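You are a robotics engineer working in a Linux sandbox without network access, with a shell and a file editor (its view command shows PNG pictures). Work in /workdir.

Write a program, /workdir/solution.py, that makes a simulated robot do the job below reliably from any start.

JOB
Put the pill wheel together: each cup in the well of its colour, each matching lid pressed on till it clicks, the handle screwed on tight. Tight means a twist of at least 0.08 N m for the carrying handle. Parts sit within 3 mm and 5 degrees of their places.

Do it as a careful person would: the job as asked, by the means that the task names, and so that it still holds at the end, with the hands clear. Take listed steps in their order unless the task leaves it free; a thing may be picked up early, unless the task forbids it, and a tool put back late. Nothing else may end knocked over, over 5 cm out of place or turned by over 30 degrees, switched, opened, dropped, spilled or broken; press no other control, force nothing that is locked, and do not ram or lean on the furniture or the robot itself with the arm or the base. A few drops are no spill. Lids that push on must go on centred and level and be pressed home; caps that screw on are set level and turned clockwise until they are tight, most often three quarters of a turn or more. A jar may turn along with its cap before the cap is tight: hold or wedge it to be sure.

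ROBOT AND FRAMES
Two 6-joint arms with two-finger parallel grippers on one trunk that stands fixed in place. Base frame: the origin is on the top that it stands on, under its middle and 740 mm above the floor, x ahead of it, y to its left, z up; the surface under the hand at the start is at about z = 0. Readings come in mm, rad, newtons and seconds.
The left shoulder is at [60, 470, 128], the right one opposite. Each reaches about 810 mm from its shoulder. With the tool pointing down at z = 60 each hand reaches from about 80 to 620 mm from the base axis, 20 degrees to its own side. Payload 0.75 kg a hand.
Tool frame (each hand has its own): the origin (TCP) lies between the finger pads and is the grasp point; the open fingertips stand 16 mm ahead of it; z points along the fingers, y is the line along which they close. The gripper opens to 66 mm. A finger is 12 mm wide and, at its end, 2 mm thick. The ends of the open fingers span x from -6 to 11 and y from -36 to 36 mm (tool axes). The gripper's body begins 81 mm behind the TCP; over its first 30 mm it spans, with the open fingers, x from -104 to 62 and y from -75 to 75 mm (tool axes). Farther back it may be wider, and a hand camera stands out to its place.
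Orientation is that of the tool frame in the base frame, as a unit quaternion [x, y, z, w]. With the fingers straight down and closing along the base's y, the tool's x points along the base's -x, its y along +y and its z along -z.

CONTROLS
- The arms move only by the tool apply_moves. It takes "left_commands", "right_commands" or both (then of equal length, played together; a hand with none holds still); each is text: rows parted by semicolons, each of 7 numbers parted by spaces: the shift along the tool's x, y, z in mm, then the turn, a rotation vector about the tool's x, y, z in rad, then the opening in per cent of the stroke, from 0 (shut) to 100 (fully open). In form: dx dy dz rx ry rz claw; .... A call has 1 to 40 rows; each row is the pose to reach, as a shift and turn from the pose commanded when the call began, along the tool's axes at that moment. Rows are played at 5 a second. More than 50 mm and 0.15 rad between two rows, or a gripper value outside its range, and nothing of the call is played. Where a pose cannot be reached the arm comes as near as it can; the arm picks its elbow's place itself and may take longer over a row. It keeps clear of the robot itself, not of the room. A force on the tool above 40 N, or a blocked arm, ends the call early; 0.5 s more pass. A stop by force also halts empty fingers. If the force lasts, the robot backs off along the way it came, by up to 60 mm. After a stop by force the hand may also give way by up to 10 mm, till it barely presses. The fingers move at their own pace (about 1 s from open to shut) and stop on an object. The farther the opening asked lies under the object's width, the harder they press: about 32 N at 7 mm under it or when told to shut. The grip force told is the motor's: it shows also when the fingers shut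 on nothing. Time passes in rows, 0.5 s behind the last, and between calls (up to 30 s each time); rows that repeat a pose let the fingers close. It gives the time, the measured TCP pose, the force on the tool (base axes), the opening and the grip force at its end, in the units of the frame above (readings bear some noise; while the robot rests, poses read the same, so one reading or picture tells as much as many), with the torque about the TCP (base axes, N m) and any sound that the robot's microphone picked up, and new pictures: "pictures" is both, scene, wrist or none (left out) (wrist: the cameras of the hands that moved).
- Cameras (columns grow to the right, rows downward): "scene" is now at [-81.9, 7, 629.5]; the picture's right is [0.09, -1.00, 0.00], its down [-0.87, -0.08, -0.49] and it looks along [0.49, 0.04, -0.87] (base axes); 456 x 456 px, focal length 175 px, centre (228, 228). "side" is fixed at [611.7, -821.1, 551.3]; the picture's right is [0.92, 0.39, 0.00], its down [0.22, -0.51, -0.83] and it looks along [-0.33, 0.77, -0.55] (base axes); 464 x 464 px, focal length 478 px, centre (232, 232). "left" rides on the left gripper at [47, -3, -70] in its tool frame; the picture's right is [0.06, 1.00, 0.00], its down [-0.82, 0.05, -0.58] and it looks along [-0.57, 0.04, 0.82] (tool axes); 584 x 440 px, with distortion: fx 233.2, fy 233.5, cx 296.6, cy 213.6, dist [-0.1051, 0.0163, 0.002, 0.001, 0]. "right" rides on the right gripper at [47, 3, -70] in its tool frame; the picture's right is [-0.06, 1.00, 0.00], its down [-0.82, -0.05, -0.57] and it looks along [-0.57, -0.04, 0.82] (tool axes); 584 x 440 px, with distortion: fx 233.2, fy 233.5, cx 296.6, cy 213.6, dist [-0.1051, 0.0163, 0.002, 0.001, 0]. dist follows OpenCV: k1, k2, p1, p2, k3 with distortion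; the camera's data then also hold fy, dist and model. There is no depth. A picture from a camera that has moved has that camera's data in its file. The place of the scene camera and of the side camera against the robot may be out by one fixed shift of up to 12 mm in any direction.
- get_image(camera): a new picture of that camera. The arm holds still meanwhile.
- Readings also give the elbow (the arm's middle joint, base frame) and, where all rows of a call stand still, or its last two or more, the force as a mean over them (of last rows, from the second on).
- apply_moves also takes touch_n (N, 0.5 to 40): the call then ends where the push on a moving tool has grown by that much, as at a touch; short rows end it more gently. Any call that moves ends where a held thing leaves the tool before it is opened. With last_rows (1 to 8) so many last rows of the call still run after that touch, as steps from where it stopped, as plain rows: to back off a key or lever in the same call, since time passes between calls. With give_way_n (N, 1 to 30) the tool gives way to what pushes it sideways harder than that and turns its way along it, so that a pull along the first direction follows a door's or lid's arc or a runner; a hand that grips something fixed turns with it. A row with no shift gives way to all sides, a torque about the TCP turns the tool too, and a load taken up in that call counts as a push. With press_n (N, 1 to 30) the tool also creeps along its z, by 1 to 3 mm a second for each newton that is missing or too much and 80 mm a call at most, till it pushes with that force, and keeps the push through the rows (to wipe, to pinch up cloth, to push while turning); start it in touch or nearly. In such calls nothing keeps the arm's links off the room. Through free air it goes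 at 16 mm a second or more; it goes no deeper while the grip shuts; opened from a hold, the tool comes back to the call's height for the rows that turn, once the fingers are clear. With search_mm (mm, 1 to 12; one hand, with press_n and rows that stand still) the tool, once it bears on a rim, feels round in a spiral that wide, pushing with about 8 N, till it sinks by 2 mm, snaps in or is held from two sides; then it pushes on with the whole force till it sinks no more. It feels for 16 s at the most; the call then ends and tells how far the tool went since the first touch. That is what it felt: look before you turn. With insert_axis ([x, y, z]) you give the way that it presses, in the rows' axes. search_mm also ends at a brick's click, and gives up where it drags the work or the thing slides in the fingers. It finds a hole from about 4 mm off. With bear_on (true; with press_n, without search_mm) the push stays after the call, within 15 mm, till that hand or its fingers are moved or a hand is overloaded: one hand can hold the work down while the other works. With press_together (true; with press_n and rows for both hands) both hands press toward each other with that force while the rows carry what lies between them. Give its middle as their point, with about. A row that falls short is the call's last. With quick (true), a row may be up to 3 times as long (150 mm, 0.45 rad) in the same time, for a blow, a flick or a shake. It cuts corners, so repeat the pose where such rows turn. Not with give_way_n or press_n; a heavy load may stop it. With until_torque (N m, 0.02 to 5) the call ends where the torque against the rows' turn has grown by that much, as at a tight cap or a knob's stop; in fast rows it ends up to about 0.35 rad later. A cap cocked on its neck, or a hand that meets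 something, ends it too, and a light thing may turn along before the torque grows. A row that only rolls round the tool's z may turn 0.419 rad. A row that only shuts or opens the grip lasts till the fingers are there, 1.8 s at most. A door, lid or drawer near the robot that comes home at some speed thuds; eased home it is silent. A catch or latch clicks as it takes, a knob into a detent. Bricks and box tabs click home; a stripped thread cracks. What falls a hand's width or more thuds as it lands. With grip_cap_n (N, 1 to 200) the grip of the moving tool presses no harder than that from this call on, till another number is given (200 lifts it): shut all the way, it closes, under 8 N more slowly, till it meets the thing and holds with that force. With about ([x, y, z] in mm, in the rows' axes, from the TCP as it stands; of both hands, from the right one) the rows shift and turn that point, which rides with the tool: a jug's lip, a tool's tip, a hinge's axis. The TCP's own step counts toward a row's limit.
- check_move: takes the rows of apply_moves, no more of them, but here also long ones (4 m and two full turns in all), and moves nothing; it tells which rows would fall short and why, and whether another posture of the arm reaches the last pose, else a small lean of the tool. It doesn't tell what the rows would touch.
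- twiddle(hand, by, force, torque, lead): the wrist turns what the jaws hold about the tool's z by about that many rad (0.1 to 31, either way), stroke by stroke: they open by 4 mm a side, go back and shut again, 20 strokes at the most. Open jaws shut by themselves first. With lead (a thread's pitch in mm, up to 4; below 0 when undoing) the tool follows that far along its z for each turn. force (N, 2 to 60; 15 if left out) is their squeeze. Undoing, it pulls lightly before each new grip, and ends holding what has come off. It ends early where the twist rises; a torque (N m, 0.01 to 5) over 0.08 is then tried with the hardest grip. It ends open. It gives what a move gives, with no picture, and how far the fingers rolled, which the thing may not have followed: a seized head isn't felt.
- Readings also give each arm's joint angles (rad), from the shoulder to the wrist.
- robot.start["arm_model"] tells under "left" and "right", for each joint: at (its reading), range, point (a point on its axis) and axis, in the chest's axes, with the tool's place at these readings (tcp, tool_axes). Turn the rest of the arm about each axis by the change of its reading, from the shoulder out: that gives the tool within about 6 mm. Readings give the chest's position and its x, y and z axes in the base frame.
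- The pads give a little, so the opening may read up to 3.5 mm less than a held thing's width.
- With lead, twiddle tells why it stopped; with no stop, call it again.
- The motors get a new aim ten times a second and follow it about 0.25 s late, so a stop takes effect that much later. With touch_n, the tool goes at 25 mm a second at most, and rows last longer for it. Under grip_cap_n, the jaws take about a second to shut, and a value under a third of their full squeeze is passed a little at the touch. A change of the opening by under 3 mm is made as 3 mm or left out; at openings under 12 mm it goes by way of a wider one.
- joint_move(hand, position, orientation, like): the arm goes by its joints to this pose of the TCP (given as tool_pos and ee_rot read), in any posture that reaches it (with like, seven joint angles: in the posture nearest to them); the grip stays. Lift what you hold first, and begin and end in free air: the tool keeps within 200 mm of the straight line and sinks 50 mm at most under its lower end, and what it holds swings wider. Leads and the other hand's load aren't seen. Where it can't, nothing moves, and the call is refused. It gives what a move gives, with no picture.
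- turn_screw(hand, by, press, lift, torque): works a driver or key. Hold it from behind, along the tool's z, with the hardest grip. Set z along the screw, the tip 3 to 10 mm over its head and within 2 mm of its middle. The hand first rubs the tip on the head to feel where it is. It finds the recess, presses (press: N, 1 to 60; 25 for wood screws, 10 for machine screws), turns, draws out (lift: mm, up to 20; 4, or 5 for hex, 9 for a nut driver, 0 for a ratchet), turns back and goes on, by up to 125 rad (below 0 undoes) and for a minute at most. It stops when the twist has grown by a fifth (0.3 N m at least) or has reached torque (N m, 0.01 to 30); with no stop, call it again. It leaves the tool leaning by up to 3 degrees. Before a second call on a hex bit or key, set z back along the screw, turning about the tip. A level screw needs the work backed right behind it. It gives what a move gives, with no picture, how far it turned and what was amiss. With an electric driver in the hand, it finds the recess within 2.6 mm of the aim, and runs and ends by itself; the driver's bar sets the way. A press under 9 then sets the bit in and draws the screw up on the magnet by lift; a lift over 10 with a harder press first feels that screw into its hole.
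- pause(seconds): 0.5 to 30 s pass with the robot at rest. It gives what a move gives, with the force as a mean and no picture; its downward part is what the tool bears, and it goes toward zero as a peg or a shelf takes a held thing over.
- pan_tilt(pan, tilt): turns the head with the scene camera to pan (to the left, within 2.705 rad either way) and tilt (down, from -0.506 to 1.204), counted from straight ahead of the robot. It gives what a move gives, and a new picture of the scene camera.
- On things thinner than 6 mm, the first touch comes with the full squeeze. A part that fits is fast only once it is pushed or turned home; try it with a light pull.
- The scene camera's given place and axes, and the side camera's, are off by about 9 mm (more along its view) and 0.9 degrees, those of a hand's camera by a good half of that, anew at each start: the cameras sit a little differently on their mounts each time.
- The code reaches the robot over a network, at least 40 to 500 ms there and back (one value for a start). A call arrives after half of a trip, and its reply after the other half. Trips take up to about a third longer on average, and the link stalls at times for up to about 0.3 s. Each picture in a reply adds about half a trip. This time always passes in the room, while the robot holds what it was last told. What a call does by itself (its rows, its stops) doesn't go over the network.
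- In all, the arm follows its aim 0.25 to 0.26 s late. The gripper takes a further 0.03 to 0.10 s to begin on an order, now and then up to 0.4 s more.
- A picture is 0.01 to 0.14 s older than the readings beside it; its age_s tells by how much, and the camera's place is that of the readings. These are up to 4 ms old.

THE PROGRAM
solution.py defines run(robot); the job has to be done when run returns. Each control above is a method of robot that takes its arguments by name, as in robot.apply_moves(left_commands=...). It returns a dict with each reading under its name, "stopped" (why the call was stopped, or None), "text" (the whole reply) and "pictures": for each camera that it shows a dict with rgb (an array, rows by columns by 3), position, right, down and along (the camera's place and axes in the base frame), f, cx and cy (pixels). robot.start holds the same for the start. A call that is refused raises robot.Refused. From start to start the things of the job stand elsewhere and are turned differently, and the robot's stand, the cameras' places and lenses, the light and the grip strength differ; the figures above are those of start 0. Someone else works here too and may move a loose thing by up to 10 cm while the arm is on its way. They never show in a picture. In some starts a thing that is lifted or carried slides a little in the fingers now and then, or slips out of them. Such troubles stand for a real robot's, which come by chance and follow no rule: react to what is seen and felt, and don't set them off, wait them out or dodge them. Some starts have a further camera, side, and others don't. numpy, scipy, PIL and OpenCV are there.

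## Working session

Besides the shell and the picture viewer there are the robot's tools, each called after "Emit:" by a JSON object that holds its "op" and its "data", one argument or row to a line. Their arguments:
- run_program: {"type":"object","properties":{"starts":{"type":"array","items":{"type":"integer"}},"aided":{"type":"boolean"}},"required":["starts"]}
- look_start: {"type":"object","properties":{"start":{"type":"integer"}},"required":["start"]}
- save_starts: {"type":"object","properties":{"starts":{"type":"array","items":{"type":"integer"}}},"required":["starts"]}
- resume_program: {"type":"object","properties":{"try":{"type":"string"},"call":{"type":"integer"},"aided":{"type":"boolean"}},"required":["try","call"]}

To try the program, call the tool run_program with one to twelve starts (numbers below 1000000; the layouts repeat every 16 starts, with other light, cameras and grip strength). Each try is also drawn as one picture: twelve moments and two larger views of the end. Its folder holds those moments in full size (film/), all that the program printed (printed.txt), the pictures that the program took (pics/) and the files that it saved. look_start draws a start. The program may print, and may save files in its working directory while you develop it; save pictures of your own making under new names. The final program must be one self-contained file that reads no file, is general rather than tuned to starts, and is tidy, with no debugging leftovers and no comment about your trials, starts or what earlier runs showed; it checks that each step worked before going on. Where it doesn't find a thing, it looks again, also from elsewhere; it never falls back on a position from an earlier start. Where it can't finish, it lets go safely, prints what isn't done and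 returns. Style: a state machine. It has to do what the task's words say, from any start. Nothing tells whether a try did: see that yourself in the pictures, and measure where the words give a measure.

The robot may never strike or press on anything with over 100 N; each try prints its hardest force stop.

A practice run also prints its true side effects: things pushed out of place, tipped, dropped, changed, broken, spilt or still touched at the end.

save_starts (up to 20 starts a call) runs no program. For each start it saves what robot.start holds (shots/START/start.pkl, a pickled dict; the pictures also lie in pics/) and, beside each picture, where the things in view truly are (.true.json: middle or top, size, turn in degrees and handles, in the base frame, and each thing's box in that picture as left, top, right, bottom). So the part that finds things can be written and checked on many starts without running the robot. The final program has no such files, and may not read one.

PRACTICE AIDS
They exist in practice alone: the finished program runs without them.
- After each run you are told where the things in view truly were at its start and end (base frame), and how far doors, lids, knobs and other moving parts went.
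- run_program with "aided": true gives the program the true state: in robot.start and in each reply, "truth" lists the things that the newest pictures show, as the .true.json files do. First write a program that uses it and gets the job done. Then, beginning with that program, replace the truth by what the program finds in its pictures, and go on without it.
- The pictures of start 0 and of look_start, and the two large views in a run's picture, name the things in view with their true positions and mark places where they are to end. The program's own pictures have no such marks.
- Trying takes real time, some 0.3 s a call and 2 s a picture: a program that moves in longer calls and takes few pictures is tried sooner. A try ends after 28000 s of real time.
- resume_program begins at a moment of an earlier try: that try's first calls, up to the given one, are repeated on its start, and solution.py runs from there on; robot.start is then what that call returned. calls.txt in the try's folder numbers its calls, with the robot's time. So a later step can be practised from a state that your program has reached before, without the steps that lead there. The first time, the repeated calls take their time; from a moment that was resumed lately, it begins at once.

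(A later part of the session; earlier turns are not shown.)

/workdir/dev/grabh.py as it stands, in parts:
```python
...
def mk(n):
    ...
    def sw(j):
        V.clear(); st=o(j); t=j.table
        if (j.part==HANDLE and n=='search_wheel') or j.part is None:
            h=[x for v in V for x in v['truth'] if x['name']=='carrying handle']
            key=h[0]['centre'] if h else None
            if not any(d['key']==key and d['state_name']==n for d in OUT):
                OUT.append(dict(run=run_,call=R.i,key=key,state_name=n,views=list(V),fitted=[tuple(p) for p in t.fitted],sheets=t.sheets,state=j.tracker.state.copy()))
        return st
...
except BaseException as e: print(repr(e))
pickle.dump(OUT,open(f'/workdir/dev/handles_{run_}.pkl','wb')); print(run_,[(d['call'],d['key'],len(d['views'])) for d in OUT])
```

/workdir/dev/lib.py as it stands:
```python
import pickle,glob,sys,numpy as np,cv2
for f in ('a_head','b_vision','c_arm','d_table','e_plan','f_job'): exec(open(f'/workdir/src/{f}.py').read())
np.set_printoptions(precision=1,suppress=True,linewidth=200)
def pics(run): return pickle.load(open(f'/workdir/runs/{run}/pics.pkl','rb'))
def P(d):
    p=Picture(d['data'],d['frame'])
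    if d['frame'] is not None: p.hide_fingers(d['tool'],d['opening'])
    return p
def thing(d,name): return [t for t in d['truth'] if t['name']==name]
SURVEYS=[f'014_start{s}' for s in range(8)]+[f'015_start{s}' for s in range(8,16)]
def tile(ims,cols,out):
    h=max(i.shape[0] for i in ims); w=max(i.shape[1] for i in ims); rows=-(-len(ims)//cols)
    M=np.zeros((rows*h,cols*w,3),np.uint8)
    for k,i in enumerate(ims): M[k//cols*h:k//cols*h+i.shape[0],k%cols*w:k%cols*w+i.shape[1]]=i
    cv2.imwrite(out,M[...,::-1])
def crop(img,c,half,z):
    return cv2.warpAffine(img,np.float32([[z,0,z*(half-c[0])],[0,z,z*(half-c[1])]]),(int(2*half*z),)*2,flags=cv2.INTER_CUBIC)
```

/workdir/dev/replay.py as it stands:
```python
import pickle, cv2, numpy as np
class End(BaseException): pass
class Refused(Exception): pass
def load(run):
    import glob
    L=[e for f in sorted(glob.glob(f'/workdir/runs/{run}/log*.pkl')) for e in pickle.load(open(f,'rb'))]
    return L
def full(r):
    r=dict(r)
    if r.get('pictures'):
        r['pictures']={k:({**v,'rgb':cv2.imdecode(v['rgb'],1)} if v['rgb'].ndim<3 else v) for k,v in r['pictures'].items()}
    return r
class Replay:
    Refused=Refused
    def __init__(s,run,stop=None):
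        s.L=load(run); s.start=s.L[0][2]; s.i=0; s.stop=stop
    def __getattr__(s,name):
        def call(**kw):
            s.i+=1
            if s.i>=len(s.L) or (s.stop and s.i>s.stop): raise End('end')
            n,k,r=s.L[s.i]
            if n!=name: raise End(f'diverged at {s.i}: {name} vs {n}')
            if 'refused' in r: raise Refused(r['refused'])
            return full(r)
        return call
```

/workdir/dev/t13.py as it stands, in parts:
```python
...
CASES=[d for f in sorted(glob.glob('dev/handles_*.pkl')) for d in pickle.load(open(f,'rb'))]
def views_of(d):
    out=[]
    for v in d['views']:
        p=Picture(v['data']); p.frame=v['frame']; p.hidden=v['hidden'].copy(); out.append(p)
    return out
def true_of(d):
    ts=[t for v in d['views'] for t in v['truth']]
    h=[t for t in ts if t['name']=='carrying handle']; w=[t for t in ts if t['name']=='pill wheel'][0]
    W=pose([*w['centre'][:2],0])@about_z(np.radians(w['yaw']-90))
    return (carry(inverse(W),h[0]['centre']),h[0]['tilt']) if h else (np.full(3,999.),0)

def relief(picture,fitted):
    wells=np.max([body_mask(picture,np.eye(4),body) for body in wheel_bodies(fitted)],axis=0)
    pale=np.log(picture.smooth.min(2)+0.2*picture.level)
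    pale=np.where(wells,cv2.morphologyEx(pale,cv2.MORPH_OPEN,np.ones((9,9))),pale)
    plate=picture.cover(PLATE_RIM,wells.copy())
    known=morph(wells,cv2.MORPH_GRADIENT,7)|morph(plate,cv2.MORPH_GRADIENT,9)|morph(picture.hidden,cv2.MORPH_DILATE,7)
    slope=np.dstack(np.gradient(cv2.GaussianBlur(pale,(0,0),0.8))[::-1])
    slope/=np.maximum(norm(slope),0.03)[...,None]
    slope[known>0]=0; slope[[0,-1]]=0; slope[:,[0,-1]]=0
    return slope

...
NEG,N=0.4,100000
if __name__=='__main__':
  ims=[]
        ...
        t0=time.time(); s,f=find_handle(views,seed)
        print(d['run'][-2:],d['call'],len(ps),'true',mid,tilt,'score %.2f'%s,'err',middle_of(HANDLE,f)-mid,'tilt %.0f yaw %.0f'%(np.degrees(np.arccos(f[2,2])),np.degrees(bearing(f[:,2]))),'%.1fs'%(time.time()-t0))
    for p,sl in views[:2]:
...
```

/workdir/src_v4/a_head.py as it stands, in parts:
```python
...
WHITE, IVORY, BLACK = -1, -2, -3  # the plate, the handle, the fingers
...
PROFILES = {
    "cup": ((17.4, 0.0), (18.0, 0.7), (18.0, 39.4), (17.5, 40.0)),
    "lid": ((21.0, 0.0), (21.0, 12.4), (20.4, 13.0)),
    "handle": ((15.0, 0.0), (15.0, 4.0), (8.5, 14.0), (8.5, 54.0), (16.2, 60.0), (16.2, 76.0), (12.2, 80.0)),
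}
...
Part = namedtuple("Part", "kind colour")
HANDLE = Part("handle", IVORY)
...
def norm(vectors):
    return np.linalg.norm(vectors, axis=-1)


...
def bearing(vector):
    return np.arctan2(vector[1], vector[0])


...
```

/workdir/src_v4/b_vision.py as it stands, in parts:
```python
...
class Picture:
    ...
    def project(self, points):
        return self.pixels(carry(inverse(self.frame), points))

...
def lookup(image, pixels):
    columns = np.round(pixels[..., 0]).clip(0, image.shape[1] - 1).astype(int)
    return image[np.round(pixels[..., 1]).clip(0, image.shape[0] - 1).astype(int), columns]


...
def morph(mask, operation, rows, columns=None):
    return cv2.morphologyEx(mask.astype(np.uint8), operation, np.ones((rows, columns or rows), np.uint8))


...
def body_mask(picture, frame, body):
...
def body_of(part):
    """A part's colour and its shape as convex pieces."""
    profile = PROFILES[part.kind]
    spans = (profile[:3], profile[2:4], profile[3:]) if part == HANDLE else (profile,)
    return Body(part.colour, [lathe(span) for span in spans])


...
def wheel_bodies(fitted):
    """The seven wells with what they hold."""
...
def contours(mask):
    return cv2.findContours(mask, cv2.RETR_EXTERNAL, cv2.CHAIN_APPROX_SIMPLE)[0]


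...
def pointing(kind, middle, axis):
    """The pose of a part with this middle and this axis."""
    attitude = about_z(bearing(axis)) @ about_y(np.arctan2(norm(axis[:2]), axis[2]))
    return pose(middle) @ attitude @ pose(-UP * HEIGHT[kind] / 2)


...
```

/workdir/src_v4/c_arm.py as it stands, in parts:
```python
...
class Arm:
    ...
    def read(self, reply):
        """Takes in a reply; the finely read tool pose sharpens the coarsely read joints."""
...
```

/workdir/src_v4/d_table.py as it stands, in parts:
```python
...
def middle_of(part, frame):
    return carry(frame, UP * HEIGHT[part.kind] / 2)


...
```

View /tmp/a.png

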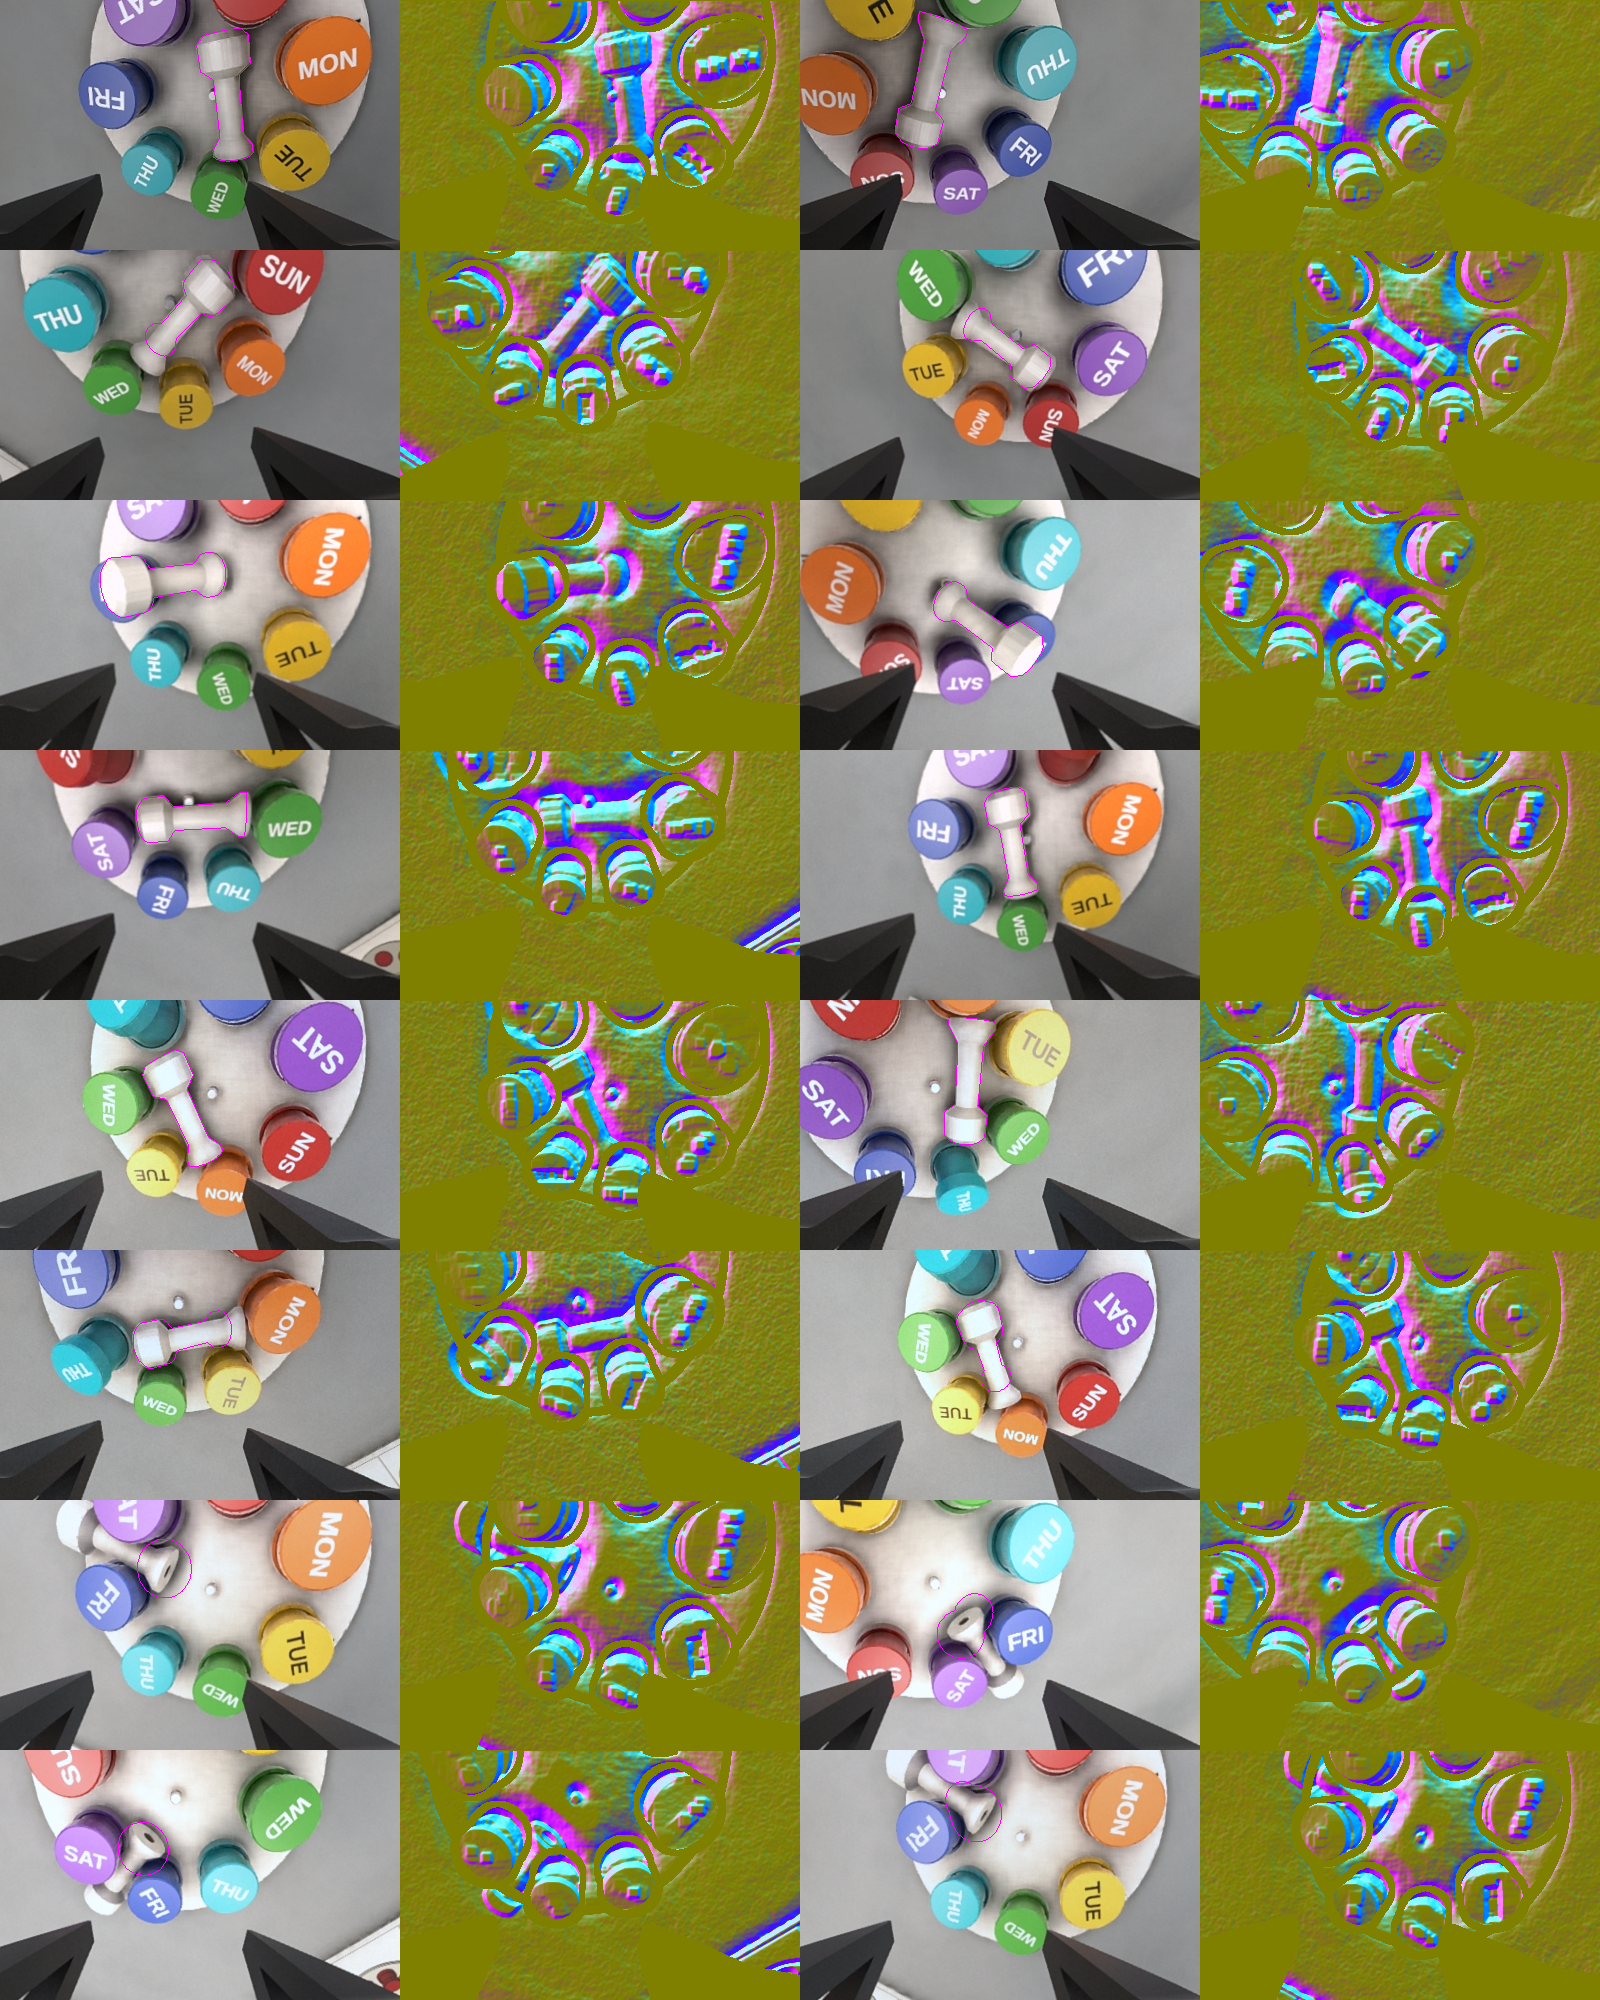

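```bash
cd /workdir && sed -e "s/if (j.part==HANDLE and n=='search_wheel') or j.part is None:/if n=='search_wheel' and j.part.kind=='lid':/" -e "s/key=h\[0\]\['centre'\] if h else None/key=tuple(j.part)/" -e "s#dev/handles_#dev/nohandle_#" dev/grabh.py > dev/grabn.py; for r in 51 52 53 54; do echo 029_start$r; done | xargs -P2 -n1 python3 dev/grabn.py
```

```text
029_start51 [(509, ('lid', 0), 4), (529, ('lid', 1), 4), (668, ('lid', 2), 4), (763, ('lid', 4), 4), (785, ('lid', 5), 4), (805, ('lid', 6), 4)]
029_start52 [(878, ('lid', 3), 4), (1017, ('lid', 4), 4), (1105, ('lid', 5), 4), (1233, ('lid', 6), 4)]
029_start54 [(470, ('lid', 0), 4), (784, ('lid', 3), 4), (986, ('lid', 5), 4), (1007, ('lid', 6), 4)]
029_start53 [(516, ('lid', 0), 4), (697, ('lid', 2), 4), (854, ('lid', 4), 4), (1031, ('lid', 6), 4)]
```

```bash
cd /workdir && cat > dev/t14.py <<'EOF'
exec(open('dev/t13.py').read().split("def relief")[0])
NEGS=[d for f in sorted(glob.glob('dev/nohandle_*.pkl')) for d in pickle.load(open(f,'rb'))[-2:]]
def relief(picture,fitted):
    pale=np.log(cv2.GaussianBlur(picture.rgb,(0,0),1.0).min(2)+0.2*picture.level)
    slope=np.dstack(np.gradient(pale)[::-1])
    slope-=HP*cv2.GaussianBlur(slope,(0,0),4)
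    slope/=np.maximum(norm(slope),SAT)[...,None]
    wells=np.max([body_mask(picture,np.eye(4),body) for body in wheel_bodies(fitted)],axis=0)
    plain=morph(picture.classes==WHITE,cv2.MORPH_OPEN,9)
    infront=morph(morph(plain&wells,cv2.MORPH_OPEN,5),cv2.MORPH_DILATE,7)
    known=(morph(wells,cv2.MORPH_DILATE,BAND)>infront)|morph(picture.hidden,cv2.MORPH_DILATE,7)
    slope[known>0]=0; slope[[0,-1]]=0; slope[:,[0,-1]]=0
    return slope

def find_handle(views,seed=0):
    radii,heights=np.transpose(PROFILES['handle'])
    along=np.linspace(2,76,14); across=np.interp(along,heights,radii)[:,None]; along=along[:,None]-40
    def score(guesses,blur):
        middles,axes=guesses[:,None,:3],guesses[:,None,3:]/norm(guesses[:,3:])[:,None,None]
        total=0
        for picture,slope in views:
            slope=cv2.GaussianBlur(slope,(0,0),blur)
            sight=middles-picture.frame[:3,3]
            side=np.cross(axes,sight); broad=norm(side)/norm(sight); side/=norm(side)[...,None]
            left,right=(picture.project(middles+axes*along+sign*side*across) for sign in (-1,1))
            normal=(right-left)/(norm(right-left)[...,None]+1e-6)
            a,b=(np.sum(lookup(slope,px)*normal*sign,-1) for px,sign in ((left,1),(right,-1)))
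            a,b=(np.maximum(x,-NEG*x).mean(1) for x in (a,b))
            total+=np.sqrt(a*b*broad[:,0])
        low=middles[:,0,2]-40*np.abs(axes[:,0,2])-14*norm(axes[:,0,:2])
        return total/len(views)*(low>3-blur)
    rng=np.random.default_rng(seed)
    guesses=rng.uniform([-110,-110,20,-1,-1,-1],[110,110,75,1,1,1],(N,6))
    for size in np.geomspace(8,0.5,9):
        best=guesses[np.argsort(-score(guesses,max(size/2,0.7)))[:int(120*size)]]
        guesses=np.vstack([best,np.repeat(best,30,0)+rng.normal(0,size,(30*len(best),6))*[.5,.5,.5,.02,.02,.02]])
    return score(best[:1],0.7)[0],pointing('handle',best[0,:3],best[0,3:])
NEG,N,SAT,BAND,HP=map(eval,sys.argv[1:6])
if __name__=='__main__':
  ims=[]; out=[]
  for d in CASES+NEGS:
    ps=views_of(d); fitted={Part(*p) for p in d['fitted']}-{HANDLE}
    if len(ps)<4: continue
    views=[(p,relief(p,fitted)) for p in ps]
    if any(d is x for x in NEGS): out.append('%.2f'%find_handle(views)[0]); continue
    mid,tilt=true_of(d)
    for seed in range(2):
        t0=time.time(); s,f=find_handle(views,seed)
        print(d['run'][-2:],d['call'],len(ps),'true',mid,tilt,'score %.2f'%s,'err',middle_of(HANDLE,f)-mid,'tilt %.0f yaw %.0f'%(np.degrees(np.arccos(f[2,2])),np.degrees(bearing(f[:,2]))),'%.1fs'%(time.time()-t0))
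    for p,sl in views[:2]:
        im=p.rgb.clip(0,255).astype(np.uint8).copy(); m=body_mask(p,f,body_of(HANDLE)); cv2.drawContours(im,contours(m),-1,(255,0,255),1)
        e=(np.dstack([sl*127+127,norm(sl)*255])).clip(0,255).astype(np.uint8)
        ims+= [im[:250,120:520],e[:250,120:520]]
  print('neg',*out)
  tile(ims,4,'/tmp/a.png')
EOF
(python3 dev/t14.py 0.4 100000 0.03 5 0 > /tmp/o1 &  python3 dev/t14.py 0.4 100000 0.02 5 1 > /tmp/o2; wait); cat /tmp/o1 /tmp/o2
```

```text
68 443 4 true [  3.  -10.8  25. ] 89 score 0.83 err [-0.6  0.2  0.2] tilt 92 yaw 27 4.0s
68 443 4 true [  3.  -10.8  25. ] 89 score 0.83 err [-0.6  0.1  0.3] tilt 93 yaw 27 4.0s
69 419 4 true [ 1. 33. 49.] 42 score 0.61 err [ 0.4 -2.7 -3. ] tilt 45 yaw 107 3.6s
69 419 4 true [ 1. 33. 49.] 42 score 0.62 err [ 0.2 -2.  -2.9] tilt 50 yaw 108 3.5s
70 433 4 true [-13.  -19.5  24. ] 89 score 0.74 err [ 1.2  0.2 -1.6] tilt 89 yaw 140 3.4s
70 433 4 true [-13.  -19.5  24. ] 89 score 0.74 err [ 1.4 -0.1 -1.5] tilt 89 yaw 140 3.5s
79 444 4 true [16. 69. 26.] 92 score 0.44 err [-0.3 -0.8 -1.3] tilt 86 yaw 75 3.5s
79 444 4 true [16. 69. 26.] 92 score 0.44 err [-0.4 -1.3 -0.6] tilt 86 yaw 75 3.4s
neg 0.50 0.52 0.56 0.36 0.32 0.33 0.47 0.50
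68 443 4 true [  3.  -10.8  25. ] 89 score 0.75 err [-0.4  0.2  0.2] tilt 89 yaw 28 4.1s
68 443 4 true [  3.  -10.8  25. ] 89 score 0.76 err [-0.5  0.  -0.2] tilt 88 yaw 27 4.1s
69 419 4 true [ 1. 33. 49.] 42 score 0.53 err [ 0.2 -1.4 -2.5] tilt 44 yaw 107 3.7s
69 419 4 true [ 1. 33. 49.] 42 score 0.52 err [-0.  -1.3 -2.7] tilt 43 yaw 107 3.6s
70 433 4 true [-13.  -19.5  24. ] 89 score 0.67 err [1. 0. 0.] tilt 88 yaw 139 3.6s
70 433 4 true [-13.  -19.5  24. ] 89 score 0.67 err [0.6 0.3 0.2] tilt 88 yaw 139 3.9s
79 444 4 true [16. 69. 26.] 92 score 0.40 err [ 0.2  0.7 -0.4] tilt 93 yaw 76 3.7s
79 444 4 true [16. 69. 26.] 92 score 0.40 err [0.2 0.6 0.1] tilt 93 yaw 76 3.7s
neg 0.49 0.50 0.34 0.22 0.26 0.33 0.34 0.38
```

```bash
cd /workdir && python3 - <<'EOF'
s=open('dev/t14.py').read()
s=s.replace("""    infront=morph(morph(plain&wells,cv2.MORPH_OPEN,5),cv2.MORPH_DILATE,7)
    known=(morph(wells,cv2.MORPH_DILATE,BAND)>infront)|morph(picture.hidden,cv2.MORPH_DILATE,7)
""","""    infront=morph(morph(plain&wells,cv2.MORPH_OPEN,7),cv2.MORPH_DILATE,5)
    known=morph(wells|(1-plain)|picture.hidden,cv2.MORPH_DILATE,BAND)>infront
""").replace("picture.classes==WHITE","CL(picture)==WHITE").replace("NEG,N,SAT,BAND,HP=map(eval,sys.argv[1:6])","NEG,N,SAT,BAND,HP=map(eval,sys.argv[1:6]); CL=lambda p:getattr(p,sys.argv[6])")
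open('dev/t14.py','w').write(s)
EOF
(python3 dev/t14.py 0.2 100000 0.02 5 1 faint_classes > /tmp/o1 &  python3 dev/t14.py 0.2 100000 0.02 5 1 classes > /tmp/o2; wait); cat /tmp/o1 /tmp/o2
```

```text
68 443 4 true [  3.  -10.8  25. ] 89 score 0.25 err [-35.7   5.9   8.4] tilt 74 yaw -153 4.3s
68 443 4 true [  3.  -10.8  25. ] 89 score 0.25 err [-35.2   5.9   8.5] tilt 75 yaw -154 4.1s
69 419 4 true [ 1. 33. 49.] 42 score 0.30 err [ -4.3   2.8 -19.1] tilt 91 yaw 116 4.2s
69 419 4 true [ 1. 33. 49.] 42 score 0.47 err [ 0.1 -1.6 -2.8] tilt 54 yaw 109 4.1s
70 433 4 true [-13.  -19.5  24. ] 89 score 0.30 err [ 8.3 13.  -4.8] tilt 89 yaw -24 3.9s
70 433 4 true [-13.  -19.5  24. ] 89 score 0.30 err [ 9.2 13.  -3.3] tilt 87 yaw -23 4.0s
79 444 4 true [16. 69. 26.] 92 score 0.31 err [-0.1 -0.  -1.3] tilt 89 yaw 75 4.2s
79 444 4 true [16. 69. 26.] 92 score 0.31 err [-0.2 -0.5 -0.6] tilt 89 yaw 76 3.5s
neg 0.21 0.21 0.20 0.20 0.19 0.21 0.19 0.19
68 443 4 true [  3.  -10.8  25. ] 89 score 0.70 err [-0.6  0.1 -0.3] tilt 88 yaw 27 4.6s
68 443 4 true [  3.  -10.8  25. ] 89 score 0.70 err [-0.5  0.2 -0.1] tilt 90 yaw 27 4.2s
69 419 4 true [ 1. 33. 49.] 42 score 0.26 err [-12.2  48.5 -22.3] tilt 93 yaw 149 4.1s
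69 419 4 true [ 1. 33. 49.] 42 score 0.33 err [-5.   7.8 -8.3] tilt 77 yaw 114 3.9s
70 433 4 true [-13.  -19.5  24. ] 89 score 0.34 err [13.4  7.4 -2.7] tilt 91 yaw 143 3.7s
70 433 4 true [-13.  -19.5  24. ] 89 score 0.34 err [13.3  7.6 -2.6] tilt 93 yaw 143 4.0s
79 444 4 true [16. 69. 26.] 92 score 0.33 err [-0.3 -0.5 -1.1] tilt 90 yaw 76 4.1s
79 444 4 true [16. 69. 26.] 92 score 0.33 err [ 0.  -0.2 -0.9] tilt 90 yaw 75 3.8s
neg 0.21 0.21 0.21 0.21 0.19 0.23 0.20 0.20
```

```bash
cd /workdir && python3 - <<'EOF'
s=open('dev/t14.py').read()
a=s.index("    plain=morph"); b=s.index("def find_handle")
s=s[:a]+"""    covered=morph(picture.classes==WHITE,cv2.MORPH_OPEN,9)&wells
    known=morph(wells|picture.hidden,cv2.MORPH_DILATE,BAND)>morph(morph(covered,cv2.MORPH_OPEN,K1),cv2.MORPH_DILATE,K2)
    slope[known>0]=0; slope[[0,-1]]=0; slope[:,[0,-1]]=0
    return slope

"""+s[b:]
s=s.replace("CL=lambda p:getattr(p,sys.argv[6])","K1,K2=map(int,sys.argv[6:8])")
open('dev/t14.py','w').write(s)
EOF
(python3 dev/t14.py 0.2 100000 0.03 5 1 7 9 > /tmp/o1 &  sleep 5; python3 dev/t14.py 0.2 100000 0.02 3 1 7 11 > /tmp/o2; wait); cat /tmp/o1 /tmp/o2
```

```text
68 443 4 true [  3.  -10.8  25. ] 89 score 0.73 err [-0.6  0.  -0.1] tilt 89 yaw 27 4.2s
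68 443 4 true [  3.  -10.8  25. ] 89 score 0.73 err [-0.5  0.1 -0.2] tilt 89 yaw 27 4.0s
69 419 4 true [ 1. 33. 49.] 42 score 0.25 err [-21.4  47.1 -13.6] tilt 108 yaw 2 4.1s
69 419 4 true [ 1. 33. 49.] 42 score 0.29 err [-4.7  8.7 -8.5] tilt 81 yaw 112 4.2s
70 433 4 true [-13.  -19.5  24. ] 89 score 0.66 err [ 0.6  0.4 -0.1] tilt 88 yaw 139 3.8s
70 433 4 true [-13.  -19.5  24. ] 89 score 0.66 err [ 0.6  0.4 -0.2] tilt 88 yaw 139 3.6s
79 444 4 true [16. 69. 26.] 92 score 0.32 err [-0.  -0.1 -0.2] tilt 91 yaw 76 4.3s
79 444 4 true [16. 69. 26.] 92 score 0.33 err [ 0.1  0.4 -0.9] tilt 91 yaw 76 4.8s
neg 0.44 0.45 0.30 0.17 0.21 0.28 0.30 0.34
68 443 4 true [  3.  -10.8  25. ] 89 score 0.75 err [-0.4  0.1 -0.6] tilt 90 yaw 28 4.0s
68 443 4 true [  3.  -10.8  25. ] 89 score 0.76 err [-0.6  0.  -0.5] tilt 90 yaw 27 4.4s
69 419 4 true [ 1. 33. 49.] 42 score 0.28 err [-21.5  47.3 -12.9] tilt 111 yaw 2 4.4s
69 419 4 true [ 1. 33. 49.] 42 score 0.29 err [-10.3   7.3 -13.1] tilt 85 yaw 127 4.1s
70 433 4 true [-13.  -19.5  24. ] 89 score 0.35 err [11.2 15.  -1. ] tilt 96 yaw -16 3.8s
70 433 4 true [-13.  -19.5  24. ] 89 score 0.69 err [ 0.8  0.3 -0.2] tilt 88 yaw 139 4.1s
79 444 4 true [16. 69. 26.] 92 score 0.37 err [ 0.  -0.1 -0.3] tilt 90 yaw 75 4.2s
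79 444 4 true [16. 69. 26.] 92 score 0.37 err [-0.1 -0.2 -1.4] tilt 89 yaw 76 4.3s
neg 0.47 0.48 0.32 0.22 0.24 0.31 0.33 0.37
```

View /tmp/a.png

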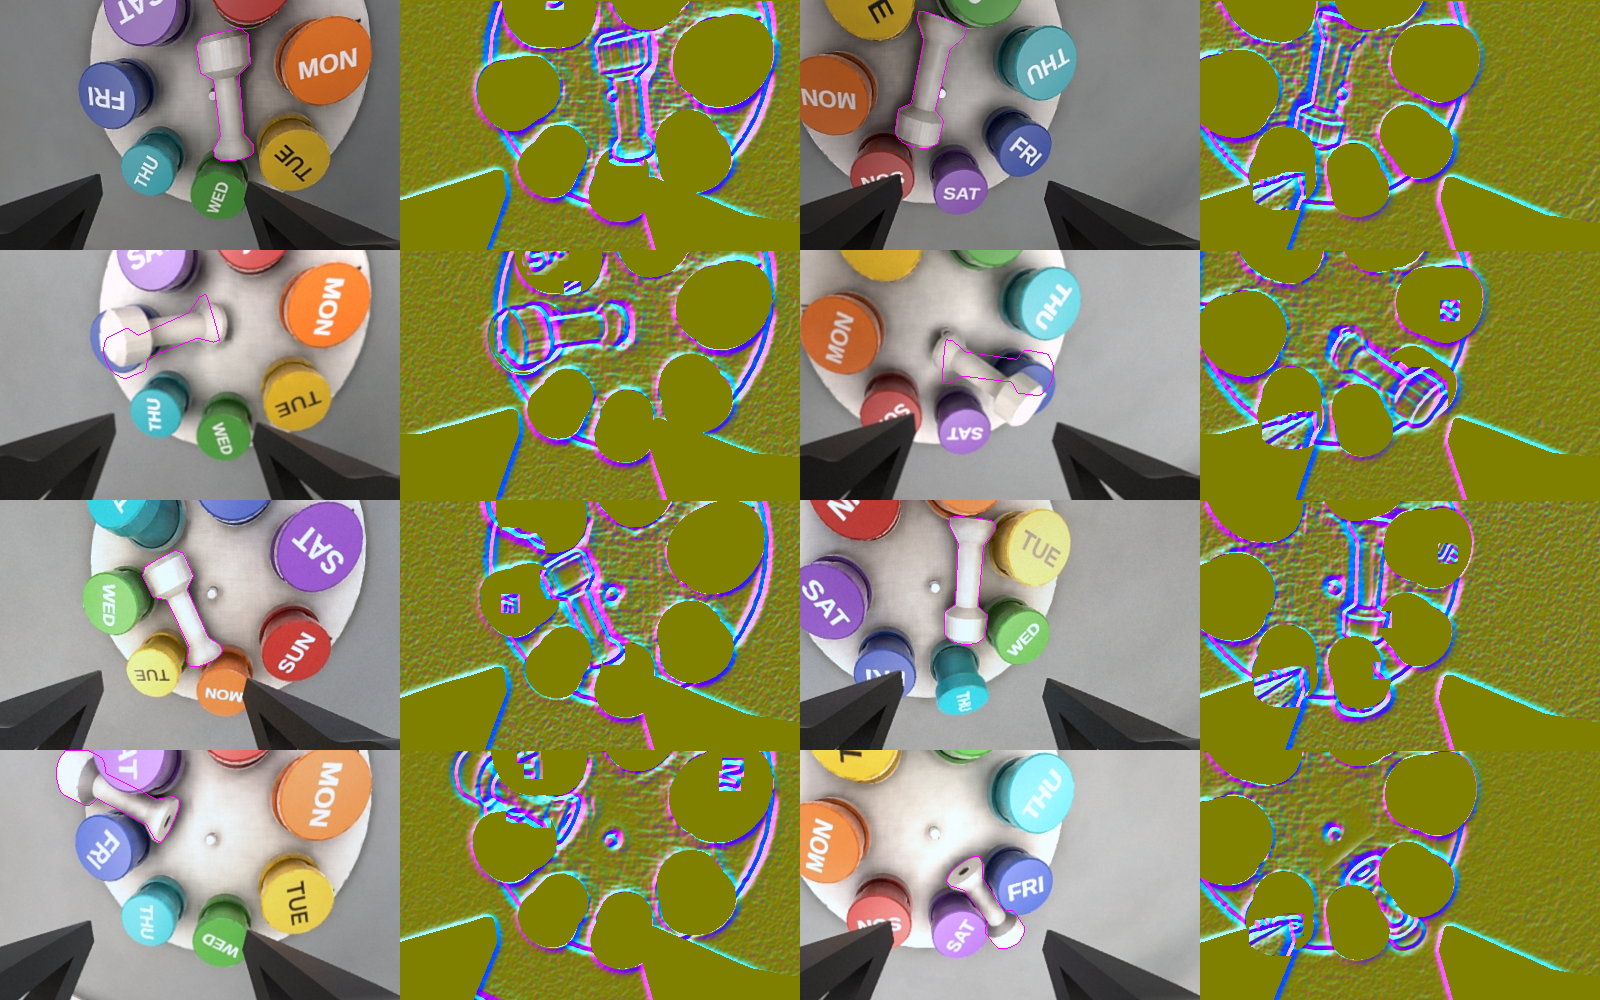

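```bash
cd /workdir && python3 - <<'EOF'
s=open('dev/t14.py').read()
s=s.replace("    slope-=HP*cv2.GaussianBlur(slope,(0,0),4)\n","").replace("slope=cv2.GaussianBlur(slope,(0,0),blur)","slope=cv2.GaussianBlur(slope,(0,0),blur)-HP*cv2.GaussianBlur(slope,(0,0),6*blur)")
s=s.replace("slope/=np.maximum(norm(slope),SAT)[...,None]","slope/=(norm(slope)+SAT)[...,None]")
s=s.replace("""known=morph(wells|picture.hidden,cv2.MORPH_DILATE,BAND)>morph(morph(covered,cv2.MORPH_OPEN,K1),cv2.MORPH_DILATE,K2)""","""known=morph((wells>morph(covered,cv2.MORPH_DILATE,K2))|picture.hidden,cv2.MORPH_DILATE,BAND)""").replace("morph(picture.classes==WHITE,cv2.MORPH_OPEN,9)&wells","morph((picture.classes==WHITE)&wells,cv2.MORPH_OPEN,K1)")
open('dev/t14.py','w').write(s)
EOF
(python3 dev/t14.py 0.2 100000 0.03 5 0.8 11 15 > /tmp/o1 &  sleep 5; python3 dev/t14.py 0.0 100000 0.06 5 1 11 15 > /tmp/o2; wait); cat /tmp/o1 /tmp/o2
```

```text
68 443 4 true [  3.  -10.8  25. ] 89 score 0.42 err [-0.5  0.  -0.1] tilt 90 yaw 27 4.5s
68 443 4 true [  3.  -10.8  25. ] 89 score 0.42 err [-0.5  0.  -0.2] tilt 89 yaw 27 4.4s
69 419 4 true [ 1. 33. 49.] 42 score 0.27 err [ 0.3 -1.5 -1.8] tilt 44 yaw 107 4.3s
69 419 4 true [ 1. 33. 49.] 42 score 0.27 err [ 0.2 -1.5 -1.5] tilt 44 yaw 107 4.0s
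70 433 4 true [-13.  -19.5  24. ] 89 score 0.35 err [ 1.3 -0.2 -0.4] tilt 89 yaw 139 4.3s
70 433 4 true [-13.  -19.5  24. ] 89 score 0.35 err [ 1.1  0.  -0.1] tilt 89 yaw 139 4.3s
79 444 4 true [16. 69. 26.] 92 score 0.15 err [ 0.2  0.3 -2.3] tilt 86 yaw 75 3.8s
79 444 4 true [16. 69. 26.] 92 score 0.13 err [5.3 5.8 1.2] tilt 97 yaw 83 4.4s
neg 0.24 0.23 0.14 0.10 0.09 0.14 0.15 0.17
68 443 4 true [  3.  -10.8  25. ] 89 score 0.31 err [-0.5  0.1  0.4] tilt 91 yaw 27 4.6s
68 443 4 true [  3.  -10.8  25. ] 89 score 0.31 err [-0.4  0.1 -0.1] tilt 90 yaw 27 4.1s
69 419 4 true [ 1. 33. 49.] 42 score 0.18 err [ 0.1 -1.4 -2.4] tilt 43 yaw 107 4.2s
69 419 4 true [ 1. 33. 49.] 42 score 0.19 err [ 0.1 -1.3 -2.3] tilt 44 yaw 107 4.7s
70 433 4 true [-13.  -19.5  24. ] 89 score 0.27 err [ 1.2  0.  -0.4] tilt 89 yaw 139 4.0s
70 433 4 true [-13.  -19.5  24. ] 89 score 0.27 err [ 1.  -0.  -0.3] tilt 88 yaw 139 3.8s
79 444 4 true [16. 69. 26.] 92 score 0.10 err [ 0.1 -0.1 -1.8] tilt 86 yaw 75 4.3s
79 444 4 true [16. 69. 26.] 92 score 0.11 err [ 0.1  0.2 -2.1] tilt 86 yaw 76 4.2s
neg 0.17 0.16 0.08 0.05 0.05 0.10 0.14 0.12
```

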